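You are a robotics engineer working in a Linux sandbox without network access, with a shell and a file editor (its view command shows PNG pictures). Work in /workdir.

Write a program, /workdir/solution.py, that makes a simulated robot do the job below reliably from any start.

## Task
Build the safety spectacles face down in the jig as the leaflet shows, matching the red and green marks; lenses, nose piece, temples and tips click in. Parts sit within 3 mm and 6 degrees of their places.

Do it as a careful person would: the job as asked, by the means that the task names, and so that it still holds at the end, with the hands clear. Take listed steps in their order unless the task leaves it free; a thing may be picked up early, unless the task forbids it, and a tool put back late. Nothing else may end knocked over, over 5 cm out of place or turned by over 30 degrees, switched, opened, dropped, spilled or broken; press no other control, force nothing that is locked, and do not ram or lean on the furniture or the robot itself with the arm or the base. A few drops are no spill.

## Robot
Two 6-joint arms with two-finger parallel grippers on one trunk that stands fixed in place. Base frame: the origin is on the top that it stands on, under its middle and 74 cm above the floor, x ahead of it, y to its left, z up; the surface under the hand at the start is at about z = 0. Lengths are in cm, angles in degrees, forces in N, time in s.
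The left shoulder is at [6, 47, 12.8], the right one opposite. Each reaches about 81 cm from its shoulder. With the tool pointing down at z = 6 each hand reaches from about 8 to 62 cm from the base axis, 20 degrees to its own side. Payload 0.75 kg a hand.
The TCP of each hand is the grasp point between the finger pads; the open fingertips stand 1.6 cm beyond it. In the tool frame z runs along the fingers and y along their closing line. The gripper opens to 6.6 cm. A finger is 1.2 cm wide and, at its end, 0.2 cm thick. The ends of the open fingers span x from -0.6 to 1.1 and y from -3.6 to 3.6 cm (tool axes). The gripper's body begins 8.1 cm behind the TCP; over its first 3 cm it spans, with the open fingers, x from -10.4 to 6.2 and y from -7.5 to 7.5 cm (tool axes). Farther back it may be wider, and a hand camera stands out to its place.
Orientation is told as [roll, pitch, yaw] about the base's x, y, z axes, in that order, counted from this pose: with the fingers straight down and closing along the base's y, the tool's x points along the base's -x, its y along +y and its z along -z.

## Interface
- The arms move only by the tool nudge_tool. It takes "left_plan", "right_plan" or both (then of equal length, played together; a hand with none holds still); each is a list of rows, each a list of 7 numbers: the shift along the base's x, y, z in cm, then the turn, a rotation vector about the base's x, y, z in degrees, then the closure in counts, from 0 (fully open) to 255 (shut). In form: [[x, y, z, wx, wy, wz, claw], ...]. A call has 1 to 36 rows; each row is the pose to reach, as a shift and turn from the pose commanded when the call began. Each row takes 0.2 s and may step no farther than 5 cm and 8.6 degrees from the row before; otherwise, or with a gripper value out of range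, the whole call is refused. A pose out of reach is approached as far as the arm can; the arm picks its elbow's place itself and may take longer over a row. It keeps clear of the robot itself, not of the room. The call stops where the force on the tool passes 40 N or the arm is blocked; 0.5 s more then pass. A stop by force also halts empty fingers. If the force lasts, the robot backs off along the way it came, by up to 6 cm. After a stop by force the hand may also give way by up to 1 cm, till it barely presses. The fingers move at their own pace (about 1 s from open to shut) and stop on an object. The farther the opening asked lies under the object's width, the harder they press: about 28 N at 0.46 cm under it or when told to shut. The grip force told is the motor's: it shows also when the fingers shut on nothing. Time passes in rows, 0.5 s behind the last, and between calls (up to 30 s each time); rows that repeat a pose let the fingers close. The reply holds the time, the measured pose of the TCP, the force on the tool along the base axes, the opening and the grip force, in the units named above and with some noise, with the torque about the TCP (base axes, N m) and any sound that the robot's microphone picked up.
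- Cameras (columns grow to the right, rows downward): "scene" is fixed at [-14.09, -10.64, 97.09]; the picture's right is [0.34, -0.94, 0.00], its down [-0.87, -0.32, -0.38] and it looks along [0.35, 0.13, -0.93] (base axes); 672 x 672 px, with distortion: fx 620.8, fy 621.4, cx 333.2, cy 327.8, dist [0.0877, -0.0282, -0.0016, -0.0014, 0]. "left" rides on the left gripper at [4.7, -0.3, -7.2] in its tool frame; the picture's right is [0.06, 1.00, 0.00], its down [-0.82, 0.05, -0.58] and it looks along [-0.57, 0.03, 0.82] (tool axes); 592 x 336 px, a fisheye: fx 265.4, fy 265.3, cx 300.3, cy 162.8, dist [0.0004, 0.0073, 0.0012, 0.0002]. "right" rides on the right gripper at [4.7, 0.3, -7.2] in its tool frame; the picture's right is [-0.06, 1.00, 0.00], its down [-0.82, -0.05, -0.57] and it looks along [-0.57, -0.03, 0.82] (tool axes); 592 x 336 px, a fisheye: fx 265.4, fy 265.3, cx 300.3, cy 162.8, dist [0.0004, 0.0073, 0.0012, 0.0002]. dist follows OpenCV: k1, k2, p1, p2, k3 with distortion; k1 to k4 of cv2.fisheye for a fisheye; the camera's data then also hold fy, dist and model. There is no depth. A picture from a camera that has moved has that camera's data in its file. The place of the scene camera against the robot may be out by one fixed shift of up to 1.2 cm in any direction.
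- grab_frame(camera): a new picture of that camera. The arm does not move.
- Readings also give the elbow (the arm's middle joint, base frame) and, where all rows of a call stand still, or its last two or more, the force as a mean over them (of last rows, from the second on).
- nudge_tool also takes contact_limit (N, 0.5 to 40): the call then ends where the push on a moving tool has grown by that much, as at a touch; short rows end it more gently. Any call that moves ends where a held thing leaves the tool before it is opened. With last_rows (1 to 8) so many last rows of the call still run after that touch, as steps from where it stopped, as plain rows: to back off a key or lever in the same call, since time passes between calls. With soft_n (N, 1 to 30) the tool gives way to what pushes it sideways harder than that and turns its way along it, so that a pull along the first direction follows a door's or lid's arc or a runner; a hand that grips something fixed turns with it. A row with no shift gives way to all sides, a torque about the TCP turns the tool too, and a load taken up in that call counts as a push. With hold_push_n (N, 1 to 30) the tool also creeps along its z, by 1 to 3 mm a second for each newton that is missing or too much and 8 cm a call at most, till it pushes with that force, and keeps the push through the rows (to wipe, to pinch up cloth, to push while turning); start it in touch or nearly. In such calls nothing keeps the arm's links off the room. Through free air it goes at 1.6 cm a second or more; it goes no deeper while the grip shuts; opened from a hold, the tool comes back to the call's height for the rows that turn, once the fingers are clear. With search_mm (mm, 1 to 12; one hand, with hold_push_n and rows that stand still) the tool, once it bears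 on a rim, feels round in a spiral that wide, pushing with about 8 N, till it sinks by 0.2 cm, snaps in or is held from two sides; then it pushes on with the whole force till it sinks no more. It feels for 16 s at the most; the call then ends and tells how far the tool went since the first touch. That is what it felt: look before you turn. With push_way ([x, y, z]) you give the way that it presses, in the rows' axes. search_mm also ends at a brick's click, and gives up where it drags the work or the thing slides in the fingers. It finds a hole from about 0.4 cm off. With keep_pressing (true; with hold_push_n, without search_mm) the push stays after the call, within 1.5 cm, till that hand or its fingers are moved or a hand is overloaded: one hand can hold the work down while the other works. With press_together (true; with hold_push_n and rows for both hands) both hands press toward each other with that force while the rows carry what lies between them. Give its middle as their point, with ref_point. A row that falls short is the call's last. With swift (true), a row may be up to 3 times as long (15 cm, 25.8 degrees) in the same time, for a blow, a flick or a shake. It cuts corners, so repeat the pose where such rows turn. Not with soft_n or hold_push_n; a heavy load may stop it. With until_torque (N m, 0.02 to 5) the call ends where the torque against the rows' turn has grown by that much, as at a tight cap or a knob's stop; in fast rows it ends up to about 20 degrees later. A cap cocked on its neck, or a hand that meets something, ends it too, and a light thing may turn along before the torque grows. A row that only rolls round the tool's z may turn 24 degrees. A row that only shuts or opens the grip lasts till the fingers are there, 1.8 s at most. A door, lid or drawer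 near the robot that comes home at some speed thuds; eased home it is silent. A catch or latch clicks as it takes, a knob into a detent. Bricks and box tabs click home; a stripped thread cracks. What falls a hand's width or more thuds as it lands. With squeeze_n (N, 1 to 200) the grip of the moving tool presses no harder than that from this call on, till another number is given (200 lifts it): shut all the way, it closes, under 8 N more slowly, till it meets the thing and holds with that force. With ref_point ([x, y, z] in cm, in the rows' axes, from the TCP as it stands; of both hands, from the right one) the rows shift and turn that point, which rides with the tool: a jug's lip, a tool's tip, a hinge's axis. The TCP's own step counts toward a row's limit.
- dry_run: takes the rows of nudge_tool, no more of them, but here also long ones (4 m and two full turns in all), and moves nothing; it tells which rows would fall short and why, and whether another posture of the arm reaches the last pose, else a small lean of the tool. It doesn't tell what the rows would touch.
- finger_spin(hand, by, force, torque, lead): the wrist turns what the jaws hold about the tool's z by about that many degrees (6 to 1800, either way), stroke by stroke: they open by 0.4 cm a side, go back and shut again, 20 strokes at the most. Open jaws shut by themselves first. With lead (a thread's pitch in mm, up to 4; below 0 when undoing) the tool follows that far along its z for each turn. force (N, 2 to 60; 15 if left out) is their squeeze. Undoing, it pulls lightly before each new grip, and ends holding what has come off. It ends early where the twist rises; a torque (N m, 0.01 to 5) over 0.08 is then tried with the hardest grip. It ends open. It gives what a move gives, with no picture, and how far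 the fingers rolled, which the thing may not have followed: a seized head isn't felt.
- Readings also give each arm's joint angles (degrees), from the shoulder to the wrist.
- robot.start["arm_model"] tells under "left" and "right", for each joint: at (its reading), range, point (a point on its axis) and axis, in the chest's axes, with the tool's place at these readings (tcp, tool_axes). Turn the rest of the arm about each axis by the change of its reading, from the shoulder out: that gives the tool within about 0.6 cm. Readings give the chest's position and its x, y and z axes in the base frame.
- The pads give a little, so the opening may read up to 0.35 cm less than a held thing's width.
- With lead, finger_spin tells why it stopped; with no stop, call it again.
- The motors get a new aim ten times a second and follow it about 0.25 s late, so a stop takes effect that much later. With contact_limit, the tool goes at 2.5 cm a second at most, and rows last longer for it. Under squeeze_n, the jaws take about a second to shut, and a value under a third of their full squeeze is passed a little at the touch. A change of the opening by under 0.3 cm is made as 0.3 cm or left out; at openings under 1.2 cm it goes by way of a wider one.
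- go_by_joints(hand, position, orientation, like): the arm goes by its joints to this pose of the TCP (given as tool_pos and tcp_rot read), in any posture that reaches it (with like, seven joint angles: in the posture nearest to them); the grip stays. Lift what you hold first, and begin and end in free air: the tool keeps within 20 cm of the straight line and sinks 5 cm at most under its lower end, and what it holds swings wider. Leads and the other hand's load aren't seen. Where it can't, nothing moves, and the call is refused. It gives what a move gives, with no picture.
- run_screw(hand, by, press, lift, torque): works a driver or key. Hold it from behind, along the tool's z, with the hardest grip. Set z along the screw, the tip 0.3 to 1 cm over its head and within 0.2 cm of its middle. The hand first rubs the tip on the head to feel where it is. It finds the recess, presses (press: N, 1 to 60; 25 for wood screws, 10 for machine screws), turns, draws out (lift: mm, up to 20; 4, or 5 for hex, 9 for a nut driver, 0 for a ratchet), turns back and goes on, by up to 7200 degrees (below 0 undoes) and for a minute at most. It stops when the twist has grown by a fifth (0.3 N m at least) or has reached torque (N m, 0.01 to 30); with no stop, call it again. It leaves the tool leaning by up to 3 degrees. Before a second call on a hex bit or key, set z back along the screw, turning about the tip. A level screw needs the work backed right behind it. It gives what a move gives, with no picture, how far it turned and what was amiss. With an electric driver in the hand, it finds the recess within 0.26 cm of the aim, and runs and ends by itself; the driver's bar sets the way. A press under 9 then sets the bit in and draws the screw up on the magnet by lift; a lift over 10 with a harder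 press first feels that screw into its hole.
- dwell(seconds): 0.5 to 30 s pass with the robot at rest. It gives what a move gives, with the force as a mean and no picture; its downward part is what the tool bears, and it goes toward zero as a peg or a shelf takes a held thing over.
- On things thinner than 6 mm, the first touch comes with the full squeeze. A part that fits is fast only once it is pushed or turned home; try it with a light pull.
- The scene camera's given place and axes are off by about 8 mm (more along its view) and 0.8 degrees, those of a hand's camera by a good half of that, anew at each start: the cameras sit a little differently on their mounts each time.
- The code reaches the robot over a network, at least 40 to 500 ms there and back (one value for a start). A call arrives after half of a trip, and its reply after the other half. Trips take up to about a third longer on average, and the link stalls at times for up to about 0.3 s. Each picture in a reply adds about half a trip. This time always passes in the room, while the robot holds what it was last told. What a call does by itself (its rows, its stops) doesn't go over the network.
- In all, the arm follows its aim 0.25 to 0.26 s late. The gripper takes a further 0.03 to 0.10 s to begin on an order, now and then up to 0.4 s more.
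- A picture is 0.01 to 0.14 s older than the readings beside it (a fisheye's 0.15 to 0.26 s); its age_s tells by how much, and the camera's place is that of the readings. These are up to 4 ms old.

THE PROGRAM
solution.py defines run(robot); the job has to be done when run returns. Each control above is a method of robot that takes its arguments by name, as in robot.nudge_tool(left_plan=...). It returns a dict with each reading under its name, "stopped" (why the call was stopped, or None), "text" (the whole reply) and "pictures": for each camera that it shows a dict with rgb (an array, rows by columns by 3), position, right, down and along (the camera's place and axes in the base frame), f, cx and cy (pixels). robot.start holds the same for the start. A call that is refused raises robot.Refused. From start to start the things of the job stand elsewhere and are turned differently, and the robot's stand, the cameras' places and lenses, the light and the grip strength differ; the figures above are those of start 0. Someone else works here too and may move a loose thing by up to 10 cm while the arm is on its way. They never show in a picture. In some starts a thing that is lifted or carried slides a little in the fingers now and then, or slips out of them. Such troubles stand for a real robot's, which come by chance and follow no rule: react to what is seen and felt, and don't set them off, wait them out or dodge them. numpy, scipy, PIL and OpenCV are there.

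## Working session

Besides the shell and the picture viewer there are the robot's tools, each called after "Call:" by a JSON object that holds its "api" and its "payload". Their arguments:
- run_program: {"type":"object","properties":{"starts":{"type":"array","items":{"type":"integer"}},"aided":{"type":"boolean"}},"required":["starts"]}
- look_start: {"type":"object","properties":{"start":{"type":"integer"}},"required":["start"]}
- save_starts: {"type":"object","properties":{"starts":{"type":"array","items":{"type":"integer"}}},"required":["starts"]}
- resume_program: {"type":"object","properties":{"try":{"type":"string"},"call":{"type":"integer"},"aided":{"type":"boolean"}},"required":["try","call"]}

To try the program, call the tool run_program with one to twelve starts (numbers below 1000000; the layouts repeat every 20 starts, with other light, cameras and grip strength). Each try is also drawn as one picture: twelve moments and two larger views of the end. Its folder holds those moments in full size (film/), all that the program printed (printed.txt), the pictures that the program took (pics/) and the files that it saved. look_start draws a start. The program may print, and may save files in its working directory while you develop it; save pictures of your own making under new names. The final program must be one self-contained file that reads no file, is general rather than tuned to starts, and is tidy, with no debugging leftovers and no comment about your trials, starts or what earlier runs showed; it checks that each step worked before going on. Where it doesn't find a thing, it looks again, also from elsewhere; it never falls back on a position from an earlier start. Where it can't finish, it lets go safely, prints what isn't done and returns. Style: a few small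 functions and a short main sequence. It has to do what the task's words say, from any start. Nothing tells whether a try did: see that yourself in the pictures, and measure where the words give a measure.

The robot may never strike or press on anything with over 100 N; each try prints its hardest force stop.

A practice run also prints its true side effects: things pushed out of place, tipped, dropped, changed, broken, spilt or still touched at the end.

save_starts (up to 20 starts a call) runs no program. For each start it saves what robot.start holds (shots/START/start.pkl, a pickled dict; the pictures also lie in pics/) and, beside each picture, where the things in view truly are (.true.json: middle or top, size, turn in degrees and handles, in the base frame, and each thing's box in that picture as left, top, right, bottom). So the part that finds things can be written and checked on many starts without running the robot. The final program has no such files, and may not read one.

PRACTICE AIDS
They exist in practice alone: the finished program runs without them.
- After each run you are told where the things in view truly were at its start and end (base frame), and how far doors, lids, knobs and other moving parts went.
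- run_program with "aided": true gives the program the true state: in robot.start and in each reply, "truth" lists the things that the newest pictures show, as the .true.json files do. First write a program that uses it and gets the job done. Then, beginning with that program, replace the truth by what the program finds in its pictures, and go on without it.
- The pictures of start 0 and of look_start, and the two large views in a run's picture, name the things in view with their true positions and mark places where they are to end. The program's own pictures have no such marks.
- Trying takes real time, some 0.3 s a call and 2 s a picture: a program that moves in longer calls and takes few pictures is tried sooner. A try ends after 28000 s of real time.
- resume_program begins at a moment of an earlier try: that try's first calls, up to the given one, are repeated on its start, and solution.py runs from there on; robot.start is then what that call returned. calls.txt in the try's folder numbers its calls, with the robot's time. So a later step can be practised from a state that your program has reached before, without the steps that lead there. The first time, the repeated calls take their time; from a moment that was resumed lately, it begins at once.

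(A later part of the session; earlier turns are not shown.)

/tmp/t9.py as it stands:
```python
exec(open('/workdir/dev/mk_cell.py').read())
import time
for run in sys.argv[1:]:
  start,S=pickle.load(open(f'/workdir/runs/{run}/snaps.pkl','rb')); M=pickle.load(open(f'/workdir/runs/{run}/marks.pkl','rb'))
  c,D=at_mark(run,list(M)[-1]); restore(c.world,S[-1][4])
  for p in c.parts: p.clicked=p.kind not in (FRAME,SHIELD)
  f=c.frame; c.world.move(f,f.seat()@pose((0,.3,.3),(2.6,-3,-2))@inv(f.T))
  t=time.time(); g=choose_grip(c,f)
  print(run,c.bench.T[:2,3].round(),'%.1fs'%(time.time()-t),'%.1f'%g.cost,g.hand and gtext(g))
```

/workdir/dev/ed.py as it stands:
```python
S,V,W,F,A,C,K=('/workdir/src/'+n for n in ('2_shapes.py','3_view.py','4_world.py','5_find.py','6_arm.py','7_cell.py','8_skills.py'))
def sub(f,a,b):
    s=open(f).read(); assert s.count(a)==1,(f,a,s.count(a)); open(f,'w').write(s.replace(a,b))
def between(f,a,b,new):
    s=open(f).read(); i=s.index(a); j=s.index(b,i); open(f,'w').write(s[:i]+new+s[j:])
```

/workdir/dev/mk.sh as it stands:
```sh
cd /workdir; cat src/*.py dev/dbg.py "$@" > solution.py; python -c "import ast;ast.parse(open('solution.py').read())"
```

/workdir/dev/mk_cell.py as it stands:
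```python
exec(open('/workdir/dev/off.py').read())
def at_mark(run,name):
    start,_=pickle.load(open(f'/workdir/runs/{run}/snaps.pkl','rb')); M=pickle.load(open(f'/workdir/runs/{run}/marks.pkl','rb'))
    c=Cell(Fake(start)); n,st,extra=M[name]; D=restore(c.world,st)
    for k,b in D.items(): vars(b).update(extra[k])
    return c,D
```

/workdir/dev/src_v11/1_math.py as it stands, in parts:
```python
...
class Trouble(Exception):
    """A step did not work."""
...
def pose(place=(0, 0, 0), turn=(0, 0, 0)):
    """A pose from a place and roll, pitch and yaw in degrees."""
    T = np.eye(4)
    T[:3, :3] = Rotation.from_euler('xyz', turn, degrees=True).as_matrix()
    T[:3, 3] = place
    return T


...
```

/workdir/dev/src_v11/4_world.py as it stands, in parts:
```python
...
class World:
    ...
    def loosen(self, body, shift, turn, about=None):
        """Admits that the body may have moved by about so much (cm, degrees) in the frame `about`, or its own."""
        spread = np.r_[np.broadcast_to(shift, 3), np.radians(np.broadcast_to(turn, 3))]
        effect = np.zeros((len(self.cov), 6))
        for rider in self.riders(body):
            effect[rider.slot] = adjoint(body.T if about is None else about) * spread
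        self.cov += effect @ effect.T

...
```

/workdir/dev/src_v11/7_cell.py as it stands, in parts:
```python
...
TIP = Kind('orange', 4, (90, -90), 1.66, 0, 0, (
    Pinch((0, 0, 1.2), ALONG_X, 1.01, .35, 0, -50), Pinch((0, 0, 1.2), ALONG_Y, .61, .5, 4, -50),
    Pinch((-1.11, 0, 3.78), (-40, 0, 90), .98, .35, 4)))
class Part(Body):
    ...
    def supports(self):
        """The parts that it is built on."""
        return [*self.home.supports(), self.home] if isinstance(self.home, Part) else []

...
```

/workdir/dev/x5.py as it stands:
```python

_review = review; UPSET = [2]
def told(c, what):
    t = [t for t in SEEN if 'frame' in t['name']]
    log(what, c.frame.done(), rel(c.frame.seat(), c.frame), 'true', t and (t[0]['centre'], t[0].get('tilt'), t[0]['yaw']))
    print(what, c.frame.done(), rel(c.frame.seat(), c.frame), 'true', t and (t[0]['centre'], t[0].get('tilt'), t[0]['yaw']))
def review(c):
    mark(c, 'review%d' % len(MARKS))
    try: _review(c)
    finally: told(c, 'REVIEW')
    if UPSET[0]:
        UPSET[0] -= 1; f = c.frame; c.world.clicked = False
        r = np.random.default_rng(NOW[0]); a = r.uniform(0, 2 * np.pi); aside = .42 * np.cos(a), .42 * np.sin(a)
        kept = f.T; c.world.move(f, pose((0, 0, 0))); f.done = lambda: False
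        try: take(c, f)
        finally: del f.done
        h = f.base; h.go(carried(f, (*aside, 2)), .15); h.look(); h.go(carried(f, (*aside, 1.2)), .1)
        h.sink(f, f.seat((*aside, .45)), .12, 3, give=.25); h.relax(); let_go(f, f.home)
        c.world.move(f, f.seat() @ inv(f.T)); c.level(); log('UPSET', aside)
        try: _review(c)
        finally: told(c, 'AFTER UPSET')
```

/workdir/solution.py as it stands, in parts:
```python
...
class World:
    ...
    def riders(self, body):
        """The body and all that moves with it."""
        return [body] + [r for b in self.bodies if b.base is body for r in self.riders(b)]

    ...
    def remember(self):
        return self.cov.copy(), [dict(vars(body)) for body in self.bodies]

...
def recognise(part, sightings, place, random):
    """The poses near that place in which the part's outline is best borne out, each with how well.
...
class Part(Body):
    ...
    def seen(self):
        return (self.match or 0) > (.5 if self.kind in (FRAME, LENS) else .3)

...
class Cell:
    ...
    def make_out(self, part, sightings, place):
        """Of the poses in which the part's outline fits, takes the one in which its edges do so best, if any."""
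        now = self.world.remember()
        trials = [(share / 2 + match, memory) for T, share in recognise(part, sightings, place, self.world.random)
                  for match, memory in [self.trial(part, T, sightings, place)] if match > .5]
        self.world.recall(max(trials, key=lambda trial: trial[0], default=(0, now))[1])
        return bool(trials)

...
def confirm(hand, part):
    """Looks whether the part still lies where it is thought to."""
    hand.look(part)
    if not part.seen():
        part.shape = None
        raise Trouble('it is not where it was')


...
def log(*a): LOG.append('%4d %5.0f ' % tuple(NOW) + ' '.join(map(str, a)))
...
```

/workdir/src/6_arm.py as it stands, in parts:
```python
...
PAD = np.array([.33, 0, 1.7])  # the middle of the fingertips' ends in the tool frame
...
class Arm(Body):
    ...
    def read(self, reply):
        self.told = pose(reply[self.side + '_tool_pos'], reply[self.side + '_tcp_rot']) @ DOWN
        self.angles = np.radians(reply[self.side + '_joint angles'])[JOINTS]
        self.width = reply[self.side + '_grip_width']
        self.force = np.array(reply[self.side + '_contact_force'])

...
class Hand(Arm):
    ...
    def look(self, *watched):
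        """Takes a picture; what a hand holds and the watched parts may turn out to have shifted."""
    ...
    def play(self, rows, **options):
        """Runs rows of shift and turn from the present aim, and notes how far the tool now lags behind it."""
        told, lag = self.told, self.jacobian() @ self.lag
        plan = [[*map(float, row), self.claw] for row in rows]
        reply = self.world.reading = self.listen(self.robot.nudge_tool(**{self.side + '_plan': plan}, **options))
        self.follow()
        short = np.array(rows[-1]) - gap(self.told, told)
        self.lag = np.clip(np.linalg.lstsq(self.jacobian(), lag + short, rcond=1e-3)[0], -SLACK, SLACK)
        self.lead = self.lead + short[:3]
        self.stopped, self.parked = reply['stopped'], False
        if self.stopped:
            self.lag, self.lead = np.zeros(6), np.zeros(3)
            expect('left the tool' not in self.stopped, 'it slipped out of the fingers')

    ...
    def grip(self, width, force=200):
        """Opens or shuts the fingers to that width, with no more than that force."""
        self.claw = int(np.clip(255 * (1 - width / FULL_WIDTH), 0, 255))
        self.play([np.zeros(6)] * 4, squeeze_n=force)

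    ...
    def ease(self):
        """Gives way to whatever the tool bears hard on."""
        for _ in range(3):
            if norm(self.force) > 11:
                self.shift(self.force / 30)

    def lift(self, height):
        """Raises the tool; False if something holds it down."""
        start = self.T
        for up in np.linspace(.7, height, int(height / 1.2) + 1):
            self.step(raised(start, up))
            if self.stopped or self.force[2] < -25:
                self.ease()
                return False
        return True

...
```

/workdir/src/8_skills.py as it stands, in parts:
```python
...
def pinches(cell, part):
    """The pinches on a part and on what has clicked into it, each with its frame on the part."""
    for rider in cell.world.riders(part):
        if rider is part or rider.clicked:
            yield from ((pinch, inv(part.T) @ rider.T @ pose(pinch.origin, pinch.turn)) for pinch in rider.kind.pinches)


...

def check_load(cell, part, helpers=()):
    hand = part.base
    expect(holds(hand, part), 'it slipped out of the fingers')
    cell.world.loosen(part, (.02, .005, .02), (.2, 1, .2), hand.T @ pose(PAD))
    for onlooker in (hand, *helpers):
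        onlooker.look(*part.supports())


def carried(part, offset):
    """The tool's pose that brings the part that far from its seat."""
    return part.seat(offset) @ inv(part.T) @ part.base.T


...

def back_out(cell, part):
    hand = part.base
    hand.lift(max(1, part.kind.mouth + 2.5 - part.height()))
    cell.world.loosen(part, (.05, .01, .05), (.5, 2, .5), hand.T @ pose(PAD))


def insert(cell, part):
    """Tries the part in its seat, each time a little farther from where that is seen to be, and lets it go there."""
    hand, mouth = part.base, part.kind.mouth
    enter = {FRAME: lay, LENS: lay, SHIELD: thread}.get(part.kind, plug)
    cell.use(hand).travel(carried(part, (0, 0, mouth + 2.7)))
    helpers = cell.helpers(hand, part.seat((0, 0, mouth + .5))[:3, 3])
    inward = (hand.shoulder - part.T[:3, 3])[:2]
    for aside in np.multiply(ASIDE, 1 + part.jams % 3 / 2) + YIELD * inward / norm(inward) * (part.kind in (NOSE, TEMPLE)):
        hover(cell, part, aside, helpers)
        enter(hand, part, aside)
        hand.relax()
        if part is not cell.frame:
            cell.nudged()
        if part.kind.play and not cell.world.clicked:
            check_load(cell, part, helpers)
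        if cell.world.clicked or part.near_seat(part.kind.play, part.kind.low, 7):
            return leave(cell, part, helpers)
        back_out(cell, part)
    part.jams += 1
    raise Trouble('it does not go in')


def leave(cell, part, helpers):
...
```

```bash
cd /workdir && export OMP_NUM_THREADS=1 OPENBLAS_NUM_THREADS=1 && cat > /tmp/e2.py <<'EOF'
exec(open('/workdir/dev/ed.py').read())
sub(A,'''            if self.stopped or self.force[2] < -25:
                self.ease()
                return False
''','''            if self.stopped:
                return False
''')
sub(K,'''    cell.world.loosen(part, (.02, .005, .02), (.2, 1, .2), hand.T @ pose(PAD))
    for onlooker in (hand, *helpers):
        onlooker.look(*part.supports())
''','''    cell.world.loosen(part, (.02, .005, .02), (.2, 1, .2), hand.T @ pose(PAD))
    shows = not helpers
    for onlooker in (hand, *helpers):
        onlooker.look(*part.supports())
        shows |= (part.match or 0) > .25
    if not shows:
        part.grip = part.grip._replace(slide=None)
        raise Trouble('it has turned in the fingers')
''')
sub(K,'''    part.jams += 1
''','''    part.jams += 1
    if part.jams % 2 == 0:
        part.grip = part.grip._replace(slide=None)  # it may go in with a new grip
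''')
sub(K,'''        if rider is part or rider.clicked:
''','''        if rider is part or rider.clicked and rider.kind is not TIP:
''')
EOF
python /tmp/e2.py; python /tmp/t9.py 041_start142 041_start133 041_start138 041_start126 041_start124 036_start92 036_start95 036_start98 037_start96 2>&1 | tail -12
```

```text
041_start142 [31. -3.] 3.1s 4.4 right direct w0.39 open 1.1 [  1.2  -7.2   3.6  -0.4 -38.4   0.8]
041_start133 [26. -3.] 3.7s 4.5 right direct w0.39 open 1.1 [  1.2  -7.2   3.6   0.1 -39.1   0.6]
041_start138 [26.  2.] 3.5s 4.4 left direct w0.39 open 1.1 [  1.2   7.2   3.7   0.1 -39.   -1.7]
041_start126 [21. -8.] 2.9s 3.8 right direct w1.52 open 2.9 [  1.   -0.    1.   -0.  -25.3 178.2]
041_start124 [26. 12.] 3.0s 4.0 left direct w0.39 open 1.1 [  1.2   7.2   3.7  -0.1 -39.2   0.4]
036_start92 [21.  2.] 4.0s 4.3 left direct w0.39 open 1.1 [  1.2   7.2   3.6   0.2 -39.3  -0.5]
036_start95 [31.  7.] 1.9s 3.0 left direct w1.52 open 2.9 [  1.2   0.    1.    0.2 -24.6   0.6]
036_start98 [26.  2.] 3.8s 4.4 left direct w0.39 open 1.1 [  1.2   7.2   3.6   0.4 -39.2  -0.3]
037_start96 [26.  7.] 3.4s 4.2 left direct w0.39 open 1.1 [  1.2   7.2   3.6   0.2 -39.3   0. ]
```

```bash
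cd /workdir && cat src/5_find.py
```

```text
# ---------------------------------------------------------------- loose parts

RANGES = {  # of the features, once a picture is balanced on the table's mat
    'blue': ((0, -1, .22), (6, .1, 2)), 'amber': ((4.3, .05, -3), (6, 1, -.45)), 'orange': ((4.2, .2, -2), (6, 1, -.3)),
    'grey': ((0, -.26, -.25), (5.15, .12, .22)), 'clear': ((4.9, -.42, -.12), (5.75, .05, .18)),
    'red': ((4.3, .3, -.4), (6, 2, .4)), 'green': ((4.4, -2, -1), (6, -.2, .1))}
ALIKE = {'blue': ['blue'], 'amber': ['amber', 'orange'], 'orange': ['amber', 'orange', 'red'],
         'grey': ['grey', 'finger', 'post', 'pin', 'hole'], 'clear': ['clear', 'metal', 'post', 'pin']}
OTHER = {'red': 'green', 'green': 'red'}


def balanced(view, label):
    """The picture's features, with the mat brought to its usual looks, and where it shows just what the labels say."""
    looks, plain = features(view.rgb), np.zeros(label.shape, bool)
    for region in (label == k for k in np.nonzero(np.bincount(label.ravel()) > 1500)[0]):
        off = looks[region] - np.median(looks[region], 0)
        tint = norm(off[:, 1:])
        plain[region] = (tint < np.clip(2.2 * np.median(tint), .02, .15)) & (abs(off[:, 0]) < .45)
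    mat = looks[(label == 0) & (looks[..., 1] < -.3)]
    return looks + LOOKS[0] - (np.median(mat, 0) if len(mat) else LOOKS[0]), plain


class Sighting:
    """What a picture says about a lost part: for it where its colour shows unaccounted for, against it where all is plain."""

    def __init__(self, world, view, camera, part):
        self.view, self.camera, self.eye, material = view, camera, camera.T, part.kind.material
        self.memory = world.remember()
        pixels = np.indices(view.size // 2).T * 2 + .5
        depth, label = (a.reshape(pixels.shape[:2]).repeat(2, 0).repeat(2, 1)
                        for a in view.cast(world.scene(), camera.T, pixels.reshape(-1, 2)))
        alike = np.isin(label // 2, [MATERIALS.index(m) for m in ALIKE[material] + ['print']]) | (depth > 150)
        if material in ('grey', 'clear'):  # so are shaded sides, and borders where colours mix
            alike |= (label % 2 == 1) | (label != np.roll(label, (1, 1), (0, 1)))
        alike = binary_dilation(alike, iterations=2)
        looks, plain = balanced(view, label)
        shown = {name: cv2.inRange(looks, *limits) > 0 for name, limits in RANGES.items()}
        own = binary_opening(shown[material] & ~alike & ~plain, np.ones((2, 2)))
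        marked, foreign = (shown[part.colour], shown[OTHER[part.colour]]) if part.kind in (LENS, TEMPLE) else (False, False)
        inside, self.patches = np.zeros_like(own), []
        count, blobs = cv2.connectedComponents(np.uint8(binary_dilation(own, iterations=9 if part.kind in (LENS, TEMPLE) else 2)))
        for blob in (own & (blobs == k) for k in range(1, count)):
            pixels, far = np.argwhere(blob)[:, ::-1], np.median(depth[blob]) - .7
            hull = cv2.fillConvexPoly(np.uint8(blob), cv2.convexHull(pixels), 1) > 0
            inside |= hull & (part.kind in (LENS, TEMPLE))
            place = apply(self.eye, far * view.rays(pixels.mean(0)[None])[0])
            size = len(pixels) * (far / view.f[0]) ** 2 / part.kind.area
            mistaken = (hull & foreign & ~plain).sum() > 4 * (hull & marked).sum() + len(pixels) / 100
            if .1 < size < 4 and (abs(place - (26, 0, 0)) < (32, 56, 6)).all() and not mistaken:
                self.patches.append((place, abs(np.log(size))))
        evidence = np.select([own, alike & shown[material], plain, binary_erosion(inside, iterations=3) & foreign,
                              binary_dilation(inside)], [1, 0, -1, -25, .7], -.4)
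        self.maps = np.dstack([evidence, (inside & marked) - .2, depth.clip(0, 200)]).astype(np.float32)

    def dot(self, part):
        """If the part is a lens that faces the camera: whether its dot shows."""
        T = inv(self.eye) @ part.T
        if part.kind is LENS and T[:3, 2] @ T[:3, 3] < -.55 * norm(T[:3, 3]):
            x, y = np.int32(self.view.project(apply(T, part.model.centres[1])))
            return (self.maps[y - 8:y + 9, x - 8:x + 9, 1] > 0).sum() > 8

    def places(self, near, within):
        """Where patches of the part's colour lie, those of a likely size and near that place first."""
        ranked = sorted(self.patches, key=lambda patch: patch[1] + 3 * norm(patch[0] - near) / within)
        return [place for place, _ in ranked if norm(place - near) < within]


class Window:
    """A sighting redrawn as a coarse pinhole picture about a place, for trying outlines on."""

    def __init__(self, sighting, part, place):
        eye, cell = sighting.eye, (part.kind.area / 250) ** .5
        self.line = place - eye[:3, 3]
        self.side, self.f = int((4 * part.radius + 4) / cell), norm(self.line) / cell
        self.from_base = inv(pose_from_axes(eye[:3, 3], Rotation.align_vectors([(0, 0, 1)], [self.line])[0].as_matrix()))
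        rays = np.dstack([(np.indices((self.side,) * 2).T + .5 - self.side / 2) / self.f, np.ones((self.side,) * 2)])
        pixels = sighting.view.project(rays @ (self.from_base @ eye)[:3, :3])
        blurred = cv2.GaussianBlur(sighting.maps, (0, 0), .3 * sighting.view.f[0] / self.f)
        maps = cv2.remap(blurred, np.float32(pixels), None, cv2.INTER_LINEAR) * sighting.view.shows(pixels)[..., None]
        self.evidence, self.marked, self.depth = maps.reshape(-1, 3).T
        self.depth /= norm(rays).ravel()

    def cells(self, poses, points):
        """For each pose the cells that the points fall in; negative for points behind or in a known thing."""
        x, y, z = np.float32(self.from_base[:3] @ poses).swapaxes(0, 1) @ np.float32([*points.T, np.ones(len(points))])
        column, row = (np.int32(a * np.float32(self.f) / z + self.side / 2).clip(1, self.side - 1) for a in (x, y))
        cells = row * self.side + column
        return np.where(self.depth[cells] > z - .2, cells, -cells)

    def support(self, poses, points, evidence):
        """For each pose: the evidence in the cells that the points cover, and how many those are."""
        cells = np.sort(self.cells(poses, points))
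        fresh = np.diff(cells, prepend=0) != 0
        return (np.where(cells > 0, evidence[cells], np.float32(-.2)) * fresh).sum(1), fresh.sum(1)


def recognise(part, sightings, place, random):
    """The poses near that place in which the part's outline is best borne out, each with how well.

    Many poses are drawn where the pictures agree on the part's colour, and the best are improved by ever smaller steps.
    A step holds a turn, a shift, and a small shift of its own for each picture.
    """
    points, materials = part.model.fill()
    middle, marks = points.mean(0), np.isin(materials, [MATERIALS.index(m) for m in SIDES])
    points, windows = points - middle, [Window(sighting, part, place) for sighting in sightings]

    def rate(turns, shifts):
        poses, total, area = np.tile(np.eye(4), (len(turns), 1, 1)), 0, 0
        poses[:, :3, :3] = turns.as_matrix()
        for window, own in zip(windows, shifts[:, 1:].swapaxes(0, 1)):
            poses[:, :3, 3] = shifts[:, 0] + own
            support, count = window.support(poses, points, window.evidence)
            facing = (poses[:, :3, 2] @ window.line < 0) | (part.kind is not LENS)
            total += support + 4 * facing * window.support(poses, points[marks], window.marked)[0] - count * norm(own) ** 2
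            area += count
        return total + area * (.03 * poses[:, 2, 2] - .03 * (shifts[:, 0, 2] - place[2])), total / area

    seeds = place * (1, 1, 0) + random.uniform((-1, -1, 0), (1, 1, 1.4), (400000, 3)) * (part.radius + 3)
    likely = sum(np.where(cells > 0, w.evidence[cells], -.5) for w in windows for cells in w.cells(np.eye(4)[None], seeds))
    turns, shifts = Rotation.random(6000, random), np.zeros((6000, len(windows) + 1, 3))
    shifts[:, 0] = random.choice(seeds[np.argsort(-likely.clip(None, .6 * len(windows)))[:300]], (6000, 2)).mean(1)
    shifts[:, 0] -= turns.apply(random.choice(points, 6000)) * random.uniform(0, .6, (6000, 1))
    best = np.argsort(-rate(turns, shifts)[0])[:120]
    scale = np.array([(points.var(0).sum() - points.var(0) + .3) ** -.5, .4 + .3 * points.std(0), *[(.15,) * 3] * len(windows)])
    for size in .35 * .87 ** np.arange(15):
        turns, shifts, each = turns[best], shifts[best], np.repeat(np.arange(len(best)), 16)
        steps = random.normal(0, size * scale, (len(each), *scale.shape))
        steps[:, 1] = turns[each].apply(steps[:, 1])
        scores = rate(turns[each] * Rotation.from_rotvec(steps[:, 0]), shifts[each] + steps[:, 1:])[0]
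        steps = steps[np.argsort(-scores.reshape(-1, 16))[:, :4] + np.arange(0, len(each), 16)[:, None]].mean(1)
        turns, shifts = turns * Rotation.from_rotvec(steps[:, 0]), shifts + steps[:, 1:]
        scores, shares = rate(turns, shifts)
        best = np.argsort(-scores)
        twins = np.tril(abs(turns[best].as_quat() @ turns[best].as_quat().T) > .99, -1).sum(1)
        best = best[twins <= 10 * size][:int(.85 * len(best)) + 1]
    return [(pose_from_axes(shifts[k, 0], turns[k].as_matrix().T) @ pose(-middle), shares[k])
            for k in best[:5] if shares[k] > .1 and scores[k] > .75 * scores.max()]
```

```bash
cd /workdir && export OMP_NUM_THREADS=1 OPENBLAS_NUM_THREADS=1 && cat > /tmp/e3.py <<'EOF'
exec(open('/workdir/dev/ed.py').read())
sub(C,'''        now = self.world.remember()
        trials = [(share / 2 + match, memory) for T, share in recognise(part, sightings, place, self.world.random)
''','''        now, guesses = self.world.remember(), recognise(part, sightings, place, self.world.random)
        if len(self.world.riders(part)) > 1:  # what is built on it spoils its outline
            guesses.append((part.T, 0))
        trials = [(share / 2 + match, memory) for T, share in guesses
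''')
sub(K,'''    if not part.seen():
        part.shape = None
        raise Trouble('it is not where it was')
''','''    if not any(rider.seen() for rider in hand.world.riders(part)):
        part.shape = None
        raise Trouble('it is not where it was')
''')
EOF
python /tmp/e3.py; sh dev/mk.sh dev/x5.py; python -c "
import ast;ast.parse(open('/workdir/solution.py').read())"; diff <(cat dev/src_v10/*.py) <(cat src/*.py)
```

```text
975a976
>         """Raises the tool; False if something holds it down."""
978a980,982
>             if self.stopped:
>                 return False
>         return True
1212,1213c1216,1219
<         now = self.world.remember()
<         trials = [(share / 2 + match, memory) for T, share in recognise(part, sightings, place, self.world.random)
---
>         now, guesses = self.world.remember(), recognise(part, sightings, place, self.world.random)
>         if len(self.world.riders(part)) > 1:  # what is built on it spoils its outline
>             guesses.append((part.T, 0))
>         trials = [(share / 2 + match, memory) for T, share in guesses
1262c1268
<         if rider is part or rider.clicked:
---
>         if rider is part or rider.clicked and rider.kind is not TIP:
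1337c1343
<     if not part.seen():
---
>     if not any(rider.seen() for rider in hand.world.riders(part)):
1355a1362,1376
> def lift_off(cell, part):
>     """Lifts the part that the fingers have shut on; False if it sticks."""
>     hand = part.base = part.grip.hand
>     aside = apply(inv(hand.T) @ part.T @ part.grip.T, PAD)[1]
>     cell.world.move(part, pose(-aside * hand.T[:3, 1]))
>     cell.world.loosen(part, (.08, .04, .08), (2, 3, 2), hand.T @ pose(PAD))
>     return hand.lift(LIFT)
> 
> 
> def let_go(part, base):
>     hand, part.base = part.grip.hand, base
>     hand.grip(part.grip.opening)
>     hand.withdraw()
> 
> 
1371,1373c1392,1395
<     if not close_on(hand, grip):
<         hand.grip(grip.opening)
<         hand.withdraw()
---
>     base, rest = part.base, part.T
>     if not (close_on(hand, grip) and lift_off(cell, part)):
>         let_go(part, base)
>         cell.world.move(part, rest @ inv(part.T))
1375,1380c1397
<         raise Trouble('the fingers missed it')
<     part.base = hand
<     aside = apply(inv(hand.T) @ part.T @ grip.T, PAD)[1]
<     cell.world.move(part, pose(-aside * hand.T[:3, 1]))
<     cell.world.loosen(part, (.08, .04, .08), (2, 3, 2), hand.T @ pose(PAD))
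<     hand.lift(LIFT)
---
>         raise Trouble('the fingers did not get it')
1388a1406
>     shows = not helpers
1390a1409,1412
>         shows |= (part.match or 0) > .25
>     if not shows:
>         part.grip = part.grip._replace(slide=None)
>         raise Trouble('it has turned in the fingers')
1471a1494,1495
>     if part.jams % 2 == 0:
>         part.grip = part.grip._replace(slide=None)  # it may go in with a new grip
1475,1480d1498
< def let_go(part, base):
<     hand, part.base = part.base, base
<     hand.grip(part.grip.opening)
<     hand.withdraw()
< 
< 
1604a1623,1636
> def review(cell):
>     """Looks at the finished spectacles from both sides, as a hard push may have levered the frame up onto a pin."""
>     frame, eyes, seen = cell.frame, [], False
>     cell.world.loosen(frame, .15, 1.5)
>     for hand in cell.hands:
>         if cell.face(cell.use(hand), frame.T[:3, 3], 17, -30, eyes):
>             hand.look(frame)
>             eyes.append(hand.camera.T[:3, 3])
>             seen |= frame.seen()
>     if eyes and not seen:
>         frame.shape = None
>     expect(frame.done(), 'the frame has left its seat')
> 
> 
1620a1653,1654
>         if all(other.done() for other in cell.parts):
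>             attempt(cell, review)
```

```bash
cd /workdir && export OMP_NUM_THREADS=1 OPENBLAS_NUM_THREADS=1 && cat > /tmp/e4.py <<'EOF'
exec(open('/workdir/dev/ed.py').read())
sub(K,'''def check_load(cell, part, helpers=()):
    hand = part.base
''','''def check_load(cell, part, helpers=()):
    """Looks how the part lies in the fingers; False if it does not show there even to a helper."""
    hand, shows = part.base, not helpers
''')
sub(K,'''    shows = not helpers
''','')
sub(K,'''    if not shows:
        part.grip = part.grip._replace(slide=None)
        raise Trouble('it has turned in the fingers')
''','''    return shows
''')
sub(K,'''        back_out(cell, part)
    part.jams += 1
    if part.jams % 2 == 0:
''','''        back_out(cell, part)
        if not (shows := check_load(cell, part, helpers)):
            break
    part.jams += 1
    if not shows or part.jams % 2 == 0:
''')
EOF
python /tmp/e4.py; sh dev/mk.sh dev/x5.py; python -c "
import ast;ast.parse(open('/workdir/solution.py').read())"; sed -n '/^def check_load/,/^def carried/p;/^def insert/,/^def leave/p' src/8_skills.py; python -m pyflakes solution.py 2>/dev/null | head
```

```text
def check_load(cell, part, helpers=()):
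    """Looks how the part lies in the fingers; False if it does not show there even to a helper."""
    hand, shows = part.base, not helpers
    expect(holds(hand, part), 'it slipped out of the fingers')
    cell.world.loosen(part, (.02, .005, .02), (.2, 1, .2), hand.T @ pose(PAD))
    for onlooker in (hand, *helpers):
        onlooker.look(*part.supports())
        shows |= (part.match or 0) > .25
    return shows


def carried(part, offset):
def insert(cell, part):
    """Tries the part in its seat, each time a little farther from where that is seen to be, and lets it go there."""
    hand, mouth = part.base, part.kind.mouth
    enter = {FRAME: lay, LENS: lay, SHIELD: thread}.get(part.kind, plug)
    cell.use(hand).travel(carried(part, (0, 0, mouth + 2.7)))
    helpers = cell.helpers(hand, part.seat((0, 0, mouth + .5))[:3, 3])
    inward = (hand.shoulder - part.T[:3, 3])[:2]
    for aside in np.multiply(ASIDE, 1 + part.jams % 3 / 2) + YIELD * inward / norm(inward) * (part.kind in (NOSE, TEMPLE)):
        hover(cell, part, aside, helpers)
        enter(hand, part, aside)
        hand.relax()
        if part is not cell.frame:
            cell.nudged()
        if part.kind.play and not cell.world.clicked:
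            check_load(cell, part, helpers)
        if cell.world.clicked or part.near_seat(part.kind.play, part.kind.low, 7):
            return leave(cell, part, helpers)
        back_out(cell, part)
        if not (shows := check_load(cell, part, helpers)):
            break
    part.jams += 1
    if not shows or part.jams % 2 == 0:
        part.grip = part.grip._replace(slide=None)  # it may go in with a new grip
    raise Trouble('it does not go in')


def leave(cell, part, helpers):
```

```bash
cd /workdir && ls runs | tail -8 && tail -c 300 solution.py && sed -n '/^def take/,/^def check_load/p' src/8_skills.py
```

```text
040_start142
040_start145
041_start124
041_start126
041_start133
041_start135
041_start138
041_start142
(f, (*aside, 2)), .15); h.look(); h.go(carried(f, (*aside, 1.2)), .1)
        h.sink(f, f.seat((*aside, .45)), .12, 3, give=.25); h.relax(); let_go(f, f.home)
        c.world.move(f, f.seat() @ inv(f.T)); c.level(); log('UPSET', aside)
        try: _review(c)
        finally: told(c, 'AFTER UPSET')
def take(cell, part):
    grip = part.grip = choose_grip(cell, part)
    if not grip.hand:
        part.shape = None
        raise Trouble('there is no room to grip it')
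    hand = cell.ready(grip.hand, grip.opening)
    hand.travel(backed(part.T @ grip.T))
    confirm(hand, part)
    expect(not part.done(), 'it is in its seat after all')
    hand.go(backed(part.T @ grip.T, .4), .25)
    hand.look(part)
    hand.go(pick := part.T @ grip.T, .09, tries=14)
    if part.missed and hand.force[2] < 5 and not hand.clears(cell.world.obstacles(part, hand), raised(pick, -.2), grip.opening):
        hand.sink(hand, raised(pick, -.6), .12, 4, give=1)  # down to what it lies on
    part.missed.append(grip)
    base, rest = part.base, part.T
    if not (close_on(hand, grip) and lift_off(cell, part)):
        let_go(part, base)
        cell.world.move(part, rest @ inv(part.T))
        cell.world.loosen(part, .3, 4)
        raise Trouble('the fingers did not get it')
    check_load(cell, part)
    part.missed = []


def check_load(cell, part, helpers=()):
```

```bash
cd /workdir && cat src/*.py > solution.py && cp -r src dev/src_v12 && cp solution.py dev/solution_042.py && python - <<'EOF'
import ast,re
s=open('/workdir/solution.py').read(); ast.parse(s)
print(len(s.splitlines()),'lines; longest',max(map(len,s.splitlines())))
print([w for w in ('open(','pickle','truth','log(','imwrite','DROP') if w in s])
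exec(compile(s,'solution.py','exec'),{})
EOF
```

```text
1666 lines; longest 134
['log(']
```

Call:
{"api": "run_program", "payload": {"starts": [146,147,148,149,150,151,152,153,154,155,156,162]}}

```text
start 146: the program ran to its end; ended at 1755 s after 912 calls; force stops 0; side effects: none; picture: runs/042_start146/film.png
truly, at the start (base frame, cm): frame front middle [17.5, 17.0, 3.0], turned -90.0 degrees; side shield middle [17.1, -25.5, 3.2], turned -90.0 degrees; side shield middle [17.1, -30.5, 3.2], turned -90.0 degrees; red-dot lens middle [26.6, 22.4, 2.8], turned -88.0 degrees; red-band temple middle [26.0, -25.5, 6.2], turned -90.0 degrees; ear tip middle [24.9, -35.5, 4.0], turned -90.0 degrees; green-dot lens middle [26.8, 13.4, 2.7], turned -93.0 degrees; green-band temple middle [26.0, -30.5, 6.2], turned -90.0 degrees; ear tip middle [24.9, -40.5, 4.0], turned -90.0 degrees; nose piece middle [14.0, -19.9, 1.1], turned 115.0 degrees; steel test ball middle [39.0, 19.0, 1.2], turned -90.0 degrees; leaflet middle [48.0, -11.7, 13.3], turned -94.0 degrees
truly, at the end (base frame, cm): frame front middle [21.0, -8.0, 3.6], turned -91.0 degrees; side shield middle [20.7, -0.8, 5.9], turned -92.0 degrees; side shield middle [20.5, -15.3, 5.9], turned -87.0 degrees; red-dot lens middle [21.1, -4.3, 3.5], turned -91.0 degrees; red-band temple middle [22.1, -0.8, 8.9], turned -92.0 degrees; ear tip middle [21.0, -15.2, 15.5], turned -90.0 degrees; green-dot lens middle [20.9, -11.7, 3.5], turned -91.0 degrees; green-band temple middle [21.9, -15.2, 8.9], turned -89.0 degrees; ear tip middle [21.2, -0.8, 15.4], turned -92.0 degrees; nose piece middle [21.0, -8.0, 4.0], turned -91.0 degrees; steel test ball middle [39.0, 19.0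, 1.2], turned -90.0 degrees; leaflet middle [48.0, -11.7, 13.3], turned -94.0 degrees
red lens: it slipped out of the fingers
red lens: it slipped out of the fingers
The spectacles are built.

start 147: the program ran to its end; ended at 1394 s after 903 calls; force stops 1, the hardest at 40 N; side effects: none; picture: runs/042_start147/film.png
truly, at the start (base frame, cm): frame front middle [27.5, 32.0, 3.0], turned -90.0 degrees; side shield middle [27.1, -10.5, 3.2], turned -90.0 degrees; side shield middle [27.1, -15.5, 3.2], turned -90.0 degrees; red-dot lens middle [37.0, 37.0, 2.8], turned -90.0 degrees; red-band temple middle [36.0, -10.5, 6.2], turned -90.0 degrees; ear tip middle [34.9, -20.5, 4.0], turned -90.0 degrees; green-dot lens middle [36.3, 28.3, 2.7], turned -94.0 degrees; green-band temple middle [36.0, -15.5, 6.2], turned -90.0 degrees; ear tip middle [34.9, -25.5, 4.0], turned -90.0 degrees; nose piece middle [36.7, 1.9, 1.0], turned -170.0 degrees; leaflet middle [54.8, -3.0, 13.3], turned -75.0 degrees; steel test ball middle [49.0, 34.0, 1.2], turned -90.0 degrees
truly, at the end (base frame, cm): frame front middle [31.0, 6.9, 3.6], turned -90.0 degrees; side shield middle [30.6, 14.1, 5.9], turned -90.0 degrees; side shield middle [30.7, -0.2, 5.9], turned -89.0 degrees; red-dot lens middle [31.0, 10.7, 3.5], turned -90.0 degrees; red-band temple middle [32.0, 14.1, 8.9], turned -90.0 degrees; ear tip middle [31.2, -0.3, 15.4], turned -88.0 degrees; green-dot lens middle [31.0, 3.2, 3.5], turned -91.0 degrees; green-band temple middle [32.1, -0.3, 8.9], turned -89.0 degrees; ear tip middle [31.1, 14.2, 15.4], turned -90.0 degrees; nose piece middle [31.1, 6.9, 4.0], turned -89.0 degrees; steel test ball middle [49.0, 34.0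, 1.2], turned -90.0 degrees
green side ear tip: the fingers did not get it
The spectacles are built.

start 148: the program ran to its end; ended at 1436 s after 943 calls; force stops 0; side effects: none; picture: runs/042_start148/film.png
truly, at the start (base frame, cm): frame front middle [27.5, 22.0, 3.0], turned -90.0 degrees; side shield middle [27.1, -20.5, 3.2], turned -90.0 degrees; side shield middle [27.1, -25.5, 3.2], turned -90.0 degrees; red-dot lens middle [37.0, 27.0, 2.8], turned -90.0 degrees; red-band temple middle [36.0, -20.5, 6.2], turned -90.0 degrees; ear tip middle [34.9, -30.5, 4.0], turned -90.0 degrees; green-dot lens middle [37.2, 20.0, 2.3], turned -93.0 degrees; green-band temple middle [36.0, -25.5, 6.2], turned -90.0 degrees; ear tip middle [34.9, -35.5, 4.0], turned -90.0 degrees; nose piece middle [38.2, -14.6, 0.8], turned 92.0 degrees; leaflet middle [56.8, -13.7, 13.3], turned -106.0 degrees; steel test ball middle [49.0, 24.0, 1.2], turned -90.0 degrees
truly, at the end (base frame, cm): frame front middle [31.0, -3.0, 3.6], turned -89.0 degrees; side shield middle [30.5, 4.1, 5.9], turned -87.0 degrees; side shield middle [30.7, -10.3, 5.9], turned -88.0 degrees; red-dot lens middle [30.9, 0.7, 3.5], turned -89.0 degrees; red-band temple middle [31.9, 4.2, 8.9], turned -87.0 degrees; ear tip middle [31.2, -10.2, 15.4], turned -87.0 degrees; green-dot lens middle [31.0, -6.8, 3.5], turned -89.0 degrees; green-band temple middle [32.1, -10.2, 8.9], turned -88.0 degrees; ear tip middle [31.0, 4.1, 15.4], turned -86.0 degrees; nose piece middle [31.0, -3.0, 4.0], turned -89.0 degrees; steel test ball middle [49.0, 24.0, 1.2], turned -90.0 degrees; leaflet middle [56.8, -13.7, 13.3], turned -106.0 degrees
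The spectacles are built.

start 149: the program ran to its end; ended at 1453 s after 815 calls; force stops 0; side effects: none; picture: runs/042_start149/film.png
truly, at the start (base frame, cm): frame front middle [27.5, 22.0, 3.0], turned -90.0 degrees; side shield middle [27.1, -20.5, 3.2], turned -90.0 degrees; side shield middle [27.1, -25.5, 3.2], turned -90.0 degrees; red-dot lens middle [36.1, 25.6, 2.6], turned -100.0 degrees; red-band temple middle [36.0, -20.5, 6.2], turned -90.0 degrees; ear tip middle [34.9, -30.5, 4.0], turned -90.0 degrees; green-dot lens middle [37.0, 17.0, 2.8], turned -90.0 degrees; green-band temple middle [36.0, -25.5, 6.2], turned -90.0 degrees; ear tip middle [34.9, -35.5, 4.0], turned -90.0 degrees; nose piece middle [38.3, -12.9, 0.8], turned -113.0 degrees; leaflet middle [52.8, -15.4, 13.3], turned -89.0 degrees; steel test ball middle [49.0, 24.0, 1.2], turned -90.0 degrees
truly, at the end (base frame, cm): frame front middle [31.0, -3.0, 3.6], turned -89.0 degrees; side shield middle [30.5, 4.2, 5.9], turned -91.0 degrees; side shield middle [30.7, -10.3, 5.9], turned -89.0 degrees; red-dot lens middle [30.9, 0.7, 3.5], turned -89.0 degrees; red-band temple middle [31.9, 4.2, 8.9], turned -88.0 degrees; ear tip middle [31.2, -10.2, 15.4], turned -89.0 degrees; green-dot lens middle [31.0, -6.8, 3.5], turned -89.0 degrees; green-band temple middle [32.1, -10.2, 8.9], turned -89.0 degrees; ear tip middle [31.0, 4.2, 15.4], turned -90.0 degrees; nose piece middle [31.0, -3.0, 4.0], turned -89.0 degrees; steel test ball middle [49.0, 24.0, 1.2], turned -90.0 degrees; leaflet middle [52.8, -15.4, 13.3], turned -89.0 degrees
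The spectacles are built.

start 150: the program ran to its end; ended at 1727 s after 1209 calls; force stops 0; side effects: none; picture: runs/042_start150/film.png
truly, at the start (base frame, cm): frame front middle [27.5, 27.0, 3.0], turned -90.0 degrees; side shield middle [27.1, -15.5, 3.2], turned -90.0 degrees; side shield middle [27.1, -20.5, 3.2], turned -90.0 degrees; red-dot lens middle [36.6, 31.9, 2.8], turned -99.0 degrees; red-band temple middle [36.0, -15.5, 6.2], turned -90.0 degrees; ear tip middle [34.9, -25.5, 4.0], turned -90.0 degrees; green-dot lens middle [37.5, 25.1, 2.3], turned -89.0 degrees; green-band temple middle [36.0, -20.5, 6.2], turned -90.0 degrees; ear tip middle [34.9, -30.5, 4.0], turned -90.0 degrees; nose piece middle [40.7, -29.8, 0.8], turned -166.0 degrees; steel test ball middle [49.0, 29.0, 1.2], turned -90.0 degrees; leaflet middle [59.5, 3.3, 13.3], turned -93.0 degrees
truly, at the end (base frame, cm): frame front middle [31.0, 1.9, 3.6], turned -89.0 degrees; side shield middle [30.5, 9.2, 5.9], turned -92.0 degrees; side shield middle [30.6, -5.3, 5.9], turned -87.0 degrees; red-dot lens middle [30.9, 5.7, 3.5], turned -89.0 degrees; red-band temple middle [31.9, 9.1, 8.9], turned -91.0 degrees; ear tip middle [31.2, -5.3, 15.4], turned -87.0 degrees; green-dot lens middle [31.0, -1.8, 3.5], turned -90.0 degrees; green-band temple middle [32.0, -5.2, 8.9], turned -86.0 degrees; ear tip middle [31.0, 9.2, 15.4], turned -91.0 degrees; nose piece middle [31.0, 1.9, 4.0], turned -88.0 degrees; steel test ball middle [49.0, 29.0, 1.2], turned -90.0 degrees
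nose piece: it cannot be brought to its seat like this
nose piece: it cannot be brought to its seat like this
The spectacles are built.

start 151: the program ran to its end; ended at 1377 s after 807 calls; force stops 0; side effects: none; picture: runs/042_start151/film.png
truly, at the start (base frame, cm): frame front middle [22.5, 27.0, 3.0], turned -90.0 degrees; side shield middle [22.1, -15.5, 3.2], turned -90.0 degrees; side shield middle [22.1, -20.5, 3.2], turned -90.0 degrees; red-dot lens middle [32.0, 32.0, 2.8], turned -90.0 degrees; red-band temple middle [31.0, -15.5, 6.2], turned -90.0 degrees; ear tip middle [29.9, -25.5, 4.0], turned -90.0 degrees; green-dot lens middle [32.0, 23.8, 2.6], turned -86.0 degrees; green-band temple middle [31.0, -20.5, 6.2], turned -90.0 degrees; ear tip middle [29.9, -30.5, 4.0], turned -90.0 degrees; nose piece middle [31.2, -37.0, 0.8], turned -32.0 degrees; steel test ball middle [44.0, 29.0, 1.2], turned -90.0 degrees; leaflet middle [55.2, -4.0, 13.3], turned -90.0 degrees
truly, at the end (base frame, cm): frame front middle [26.0, 1.9, 3.6], turned -89.0 degrees; side shield middle [25.5, 9.2, 5.9], turned -94.0 degrees; side shield middle [25.7, -5.3, 5.9], turned -89.0 degrees; red-dot lens middle [26.0, 5.7, 3.5], turned -89.0 degrees; red-band temple middle [26.9, 9.1, 8.9], turned -89.0 degrees; ear tip middle [26.2, -5.2, 15.4], turned -90.0 degrees; green-dot lens middle [26.0, -1.8, 3.5], turned -89.0 degrees; green-band temple middle [27.1, -5.3, 8.9], turned -89.0 degrees; ear tip middle [26.1, 9.2, 15.4], turned -92.0 degrees; nose piece middle [26.0, 1.9, 4.0], turned -89.0 degrees; steel test ball middle [44.0, 29.0, 1.2], turned -90.0 degrees
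The spectacles are built.

start 152: the program ran to its end; ended at 1842 s after 1043 calls; force stops 0; side effects: none; picture: runs/042_start152/film.png
truly, at the start (base frame, cm): frame front middle [17.5, 27.0, 3.0], turned -90.0 degrees; side shield middle [17.1, -15.5, 3.2], turned -90.0 degrees; side shield middle [17.1, -20.5, 3.2], turned -90.0 degrees; red-dot lens middle [27.0, 32.0, 2.8], turned -90.0 degrees; red-band temple middle [26.0, -15.5, 6.2], turned -90.0 degrees; ear tip middle [24.9, -25.5, 4.0], turned -90.0 degrees; green-dot lens middle [26.5, 22.5, 2.8], turned -88.0 degrees; green-band temple middle [26.0, -20.5, 6.2], turned -90.0 degrees; ear tip middle [24.9, -30.5, 4.0], turned -90.0 degrees; nose piece middle [8.6, 4.8, 0.8], turned -158.0 degrees; leaflet middle [46.2, -6.9, 13.3], turned -106.0 degrees; steel test ball middle [39.0, 29.0, 1.2], turned -90.0 degrees
truly, at the end (base frame, cm): frame front middle [20.9, 1.9, 3.6], turned -90.0 degrees; side shield middle [20.5, 9.2, 5.9], turned -89.0 degrees; side shield middle [20.6, -5.3, 5.9], turned -88.0 degrees; red-dot lens middle [20.9, 5.7, 3.5], turned -90.0 degrees; red-band temple middle [21.9, 9.1, 8.9], turned -89.0 degrees; ear tip middle [21.1, -5.3, 15.4], turned -89.0 degrees; green-dot lens middle [21.0, -1.8, 3.5], turned -91.0 degrees; green-band temple middle [22.0, -5.3, 8.9], turned -90.0 degrees; ear tip middle [21.1, 9.1, 15.4], turned -91.0 degrees; nose piece middle [21.0, 2.0, 4.0], turned -90.0 degrees; steel test ball middle [39.0, 29.0, 1.2], turned -90.0 degrees; leaflet middle [46.2, -6.9, 13.3], turned -106.0 degrees
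The spectacles are built.

start 153: the program ran to its end; ended at 1305 s after 801 calls; force stops 0; side effects: none; picture: runs/042_start153/film.png
truly, at the start (base frame, cm): frame front middle [22.5, 22.0, 3.0], turned -90.0 degrees; side shield middle [22.1, -20.5, 3.2], turned -90.0 degrees; side shield middle [22.1, -25.5, 3.2], turned -90.0 degrees; red-dot lens middle [32.0, 27.0, 2.8], turned -90.0 degrees; red-band temple middle [31.0, -20.5, 6.2], turned -90.0 degrees; ear tip middle [29.9, -30.5, 4.0], turned -90.0 degrees; green-dot lens middle [31.7, 18.6, 2.6], turned -95.0 degrees; green-band temple middle [31.0, -25.5, 6.2], turned -90.0 degrees; ear tip middle [29.9, -35.5, 4.0], turned -90.0 degrees; nose piece middle [2.8, -10.6, 0.8], turned -126.0 degrees; leaflet middle [54.0, -8.5, 13.3], turned -96.0 degrees; steel test ball middle [44.0, 24.0, 1.2], turned -90.0 degrees
truly, at the end (base frame, cm): frame front middle [26.0, -3.1, 3.6], turned -89.0 degrees; side shield middle [25.5, 4.2, 5.9], turned -92.0 degrees; side shield middle [25.6, -10.2, 5.9], turned -89.0 degrees; red-dot lens middle [25.9, 0.7, 3.5], turned -89.0 degrees; red-band temple middle [26.9, 4.1, 8.9], turned -88.0 degrees; ear tip middle [26.2, -10.3, 15.4], turned -89.0 degrees; green-dot lens middle [26.0, -6.8, 3.5], turned -90.0 degrees; green-band temple middle [27.0, -10.3, 8.9], turned -89.0 degrees; ear tip middle [26.0, 4.1, 15.4], turned -89.0 degrees; nose piece middle [26.0, -3.1, 4.2], turned -89.0 degrees; steel test ball middle [44.0, 24.0, 1.2], turned -90.0 degrees
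The spectacles are built.

start 154: the program ran to its end; ended at 1302 s after 868 calls; force stops 0; side effects: none; picture: runs/042_start154/film.png
truly, at the start (base frame, cm): frame front middle [22.5, 22.0, 3.0], turned -90.0 degrees; side shield middle [22.1, -20.5, 3.2], turned -90.0 degrees; side shield middle [22.1, -25.5, 3.2], turned -90.0 degrees; red-dot lens middle [31.4, 27.4, 2.8], turned -88.0 degrees; red-band temple middle [31.0, -20.5, 6.2], turned -90.0 degrees; ear tip middle [29.9, -30.5, 4.0], turned -90.0 degrees; green-dot lens middle [32.4, 19.2, 2.5], turned -91.0 degrees; green-band temple middle [31.0, -25.5, 6.2], turned -90.0 degrees; ear tip middle [29.9, -35.5, 4.0], turned -90.0 degrees; nose piece middle [8.5, -13.7, 0.8], turned -8.0 degrees; leaflet middle [50.8, -6.1, 13.3], turned -105.0 degrees; steel test ball middle [44.0, 24.0, 1.2], turned -90.0 degrees
truly, at the end (base frame, cm): frame front middle [26.0, -3.0, 3.6], turned -91.0 degrees; side shield middle [25.7, 4.1, 5.9], turned -88.0 degrees; side shield middle [25.5, -10.2, 5.9], turned -90.0 degrees; red-dot lens middle [26.1, 0.7, 3.5], turned -90.0 degrees; red-band temple middle [27.1, 4.2, 8.9], turned -88.0 degrees; ear tip middle [26.0, -10.2, 15.4], turned -91.0 degrees; green-dot lens middle [26.0, -6.8, 3.5], turned -91.0 degrees; green-band temple middle [26.9, -10.2, 8.9], turned -90.0 degrees; ear tip middle [26.2, 4.2, 15.4], turned -90.0 degrees; nose piece middle [26.1, -3.0, 4.0], turned -90.0 degrees; steel test ball middle [44.0, 24.0, 1.2], turned -90.0 degrees
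The spectacles are built.

start 155: the program ran to its end; ended at 1480 s after 1019 calls; force stops 0; side effects: none; picture: runs/042_start155/film.png
truly, at the start (base frame, cm): frame front middle [27.5, 32.0, 3.0], turned -90.0 degrees; side shield middle [27.1, -10.5, 3.2], turned -90.0 degrees; side shield middle [27.1, -15.5, 3.2], turned -90.0 degrees; red-dot lens middle [36.2, 35.8, 2.7], turned -91.0 degrees; red-band temple middle [36.0, -10.5, 6.2], turned -90.0 degrees; ear tip middle [34.9, -20.5, 4.0], turned -90.0 degrees; green-dot lens middle [36.6, 28.4, 2.7], turned -89.0 degrees; green-band temple middle [36.0, -15.5, 6.2], turned -90.0 degrees; ear tip middle [34.9, -25.5, 4.0], turned -90.0 degrees; nose piece middle [15.7, 7.7, 0.8], turned -101.0 degrees; leaflet middle [57.6, 4.1, 13.3], turned -100.0 degrees; steel test ball middle [49.0, 34.0, 1.2], turned -90.0 degrees
truly, at the end (base frame, cm): frame front middle [30.9, 6.9, 3.6], turned -90.0 degrees; side shield middle [30.5, 14.1, 5.9], turned -88.0 degrees; side shield middle [30.6, -0.3, 5.9], turned -89.0 degrees; red-dot lens middle [30.9, 10.7, 3.5], turned -90.0 degrees; red-band temple middle [31.9, 14.1, 8.9], turned -88.0 degrees; ear tip middle [31.1, -0.3, 15.4], turned -89.0 degrees; green-dot lens middle [31.0, 3.2, 3.5], turned -90.0 degrees; green-band temple middle [32.0, -0.3, 8.9], turned -89.0 degrees; ear tip middle [31.1, 14.1, 15.4], turned -89.0 degrees; nose piece middle [31.0, 6.9, 4.0], turned -90.0 degrees; steel test ball middle [49.0, 34.0, 1.2], turned -90.0 degrees
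green lens: it slipped out of the fingers
The spectacles are built.

start 156: the program ran to its end; ended at 1575 s after 1139 calls; force stops 0; side effects: none; picture: runs/042_start156/film.png
truly, at the start (base frame, cm): frame front middle [22.5, 32.0, 3.0], turned -90.0 degrees; side shield middle [22.1, -10.5, 3.2], turned -90.0 degrees; side shield middle [22.1, -15.5, 3.2], turned -90.0 degrees; red-dot lens middle [31.6, 36.4, 2.8], turned -88.0 degrees; red-band temple middle [31.0, -10.5, 6.2], turned -90.0 degrees; ear tip middle [29.9, -20.5, 4.0], turned -90.0 degrees; green-dot lens middle [31.7, 30.0, 2.3], turned -90.0 degrees; green-band temple middle [31.0, -15.5, 6.2], turned -90.0 degrees; ear tip middle [29.9, -25.5, 4.0], turned -90.0 degrees; nose piece middle [37.2, -1.2, 0.8], turned 80.0 degrees; leaflet middle [52.6, -3.1, 13.3], turned -90.0 degrees; steel test ball middle [44.0, 34.0, 1.2], turned -90.0 degrees
truly, at the end (base frame, cm): frame front middle [26.0, 6.9, 3.6], turned -90.0 degrees; side shield middle [25.6, 14.1, 5.9], turned -91.0 degrees; side shield middle [25.6, -0.2, 5.9], turned -90.0 degrees; red-dot lens middle [26.0, 10.7, 3.5], turned -89.0 degrees; red-band temple middle [27.0, 14.1, 8.9], turned -90.0 degrees; ear tip middle [26.2, -0.2, 15.4], turned -91.0 degrees; green-dot lens middle [26.0, 3.2, 3.5], turned -90.0 degrees; green-band temple middle [27.0, -0.3, 8.9], turned -90.0 degrees; ear tip middle [26.1, 14.1, 15.4], turned -90.0 degrees; nose piece middle [26.0, 6.9, 4.0], turned -88.0 degrees; steel test ball middle [44.0, 34.0, 1.2], turned -90.0 degrees
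nose piece: it cannot be brought to its seat like this
The spectacles are built.

start 162: the program ran to its end; ended at 1198 s after 791 calls; force stops 0; side effects: none; picture: runs/042_start162/film.png
truly, at the start (base frame, cm): frame front middle [28.0, 22.0, 3.0], turned -91.0 degrees; side shield middle [27.1, -20.5, 3.2], turned -90.0 degrees; side shield middle [27.1, -25.5, 3.2], turned -90.0 degrees; red-dot lens middle [37.0, 27.0, 2.8], turned -90.0 degrees; red-band temple middle [36.0, -20.5, 6.2], turned -90.0 degrees; ear tip middle [34.9, -30.5, 4.0], turned -90.0 degrees; green-dot lens middle [37.0, 18.8, 2.6], turned -98.0 degrees; green-band temple middle [36.0, -25.5, 6.2], turned -90.0 degrees; ear tip middle [34.9, -35.5, 4.0], turned -90.0 degrees; nose piece middle [42.7, -44.0, 0.8], turned -57.0 degrees; leaflet middle [52.0, -10.9, 13.3], turned -79.0 degrees; steel test ball middle [49.0, 24.0, 1.2], turned -90.0 degrees
truly, at the end (base frame, cm): frame front middle [31.0, -3.1, 3.6], turned -90.0 degrees; side shield middle [30.5, 4.1, 5.9], turned -88.0 degrees; side shield middle [30.6, -10.3, 5.9], turned -87.0 degrees; red-dot lens middle [30.9, 0.7, 3.5], turned -90.0 degrees; red-band temple middle [31.9, 4.1, 8.9], turned -87.0 degrees; ear tip middle [31.1, -10.3, 15.4], turned -88.0 degrees; green-dot lens middle [31.0, -6.8, 3.5], turned -90.0 degrees; green-band temple middle [32.0, -10.3, 8.9], turned -87.0 degrees; ear tip middle [31.1, 4.1, 15.4], turned -90.0 degrees; nose piece middle [31.0, -3.1, 4.0], turned -90.0 degrees; steel test ball middle [49.0, 24.0, 1.2], turned -90.0 degrees; leaflet middle [52.0, -10.9, 13.3], turned -79.0 degrees
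The spectacles are built.
```

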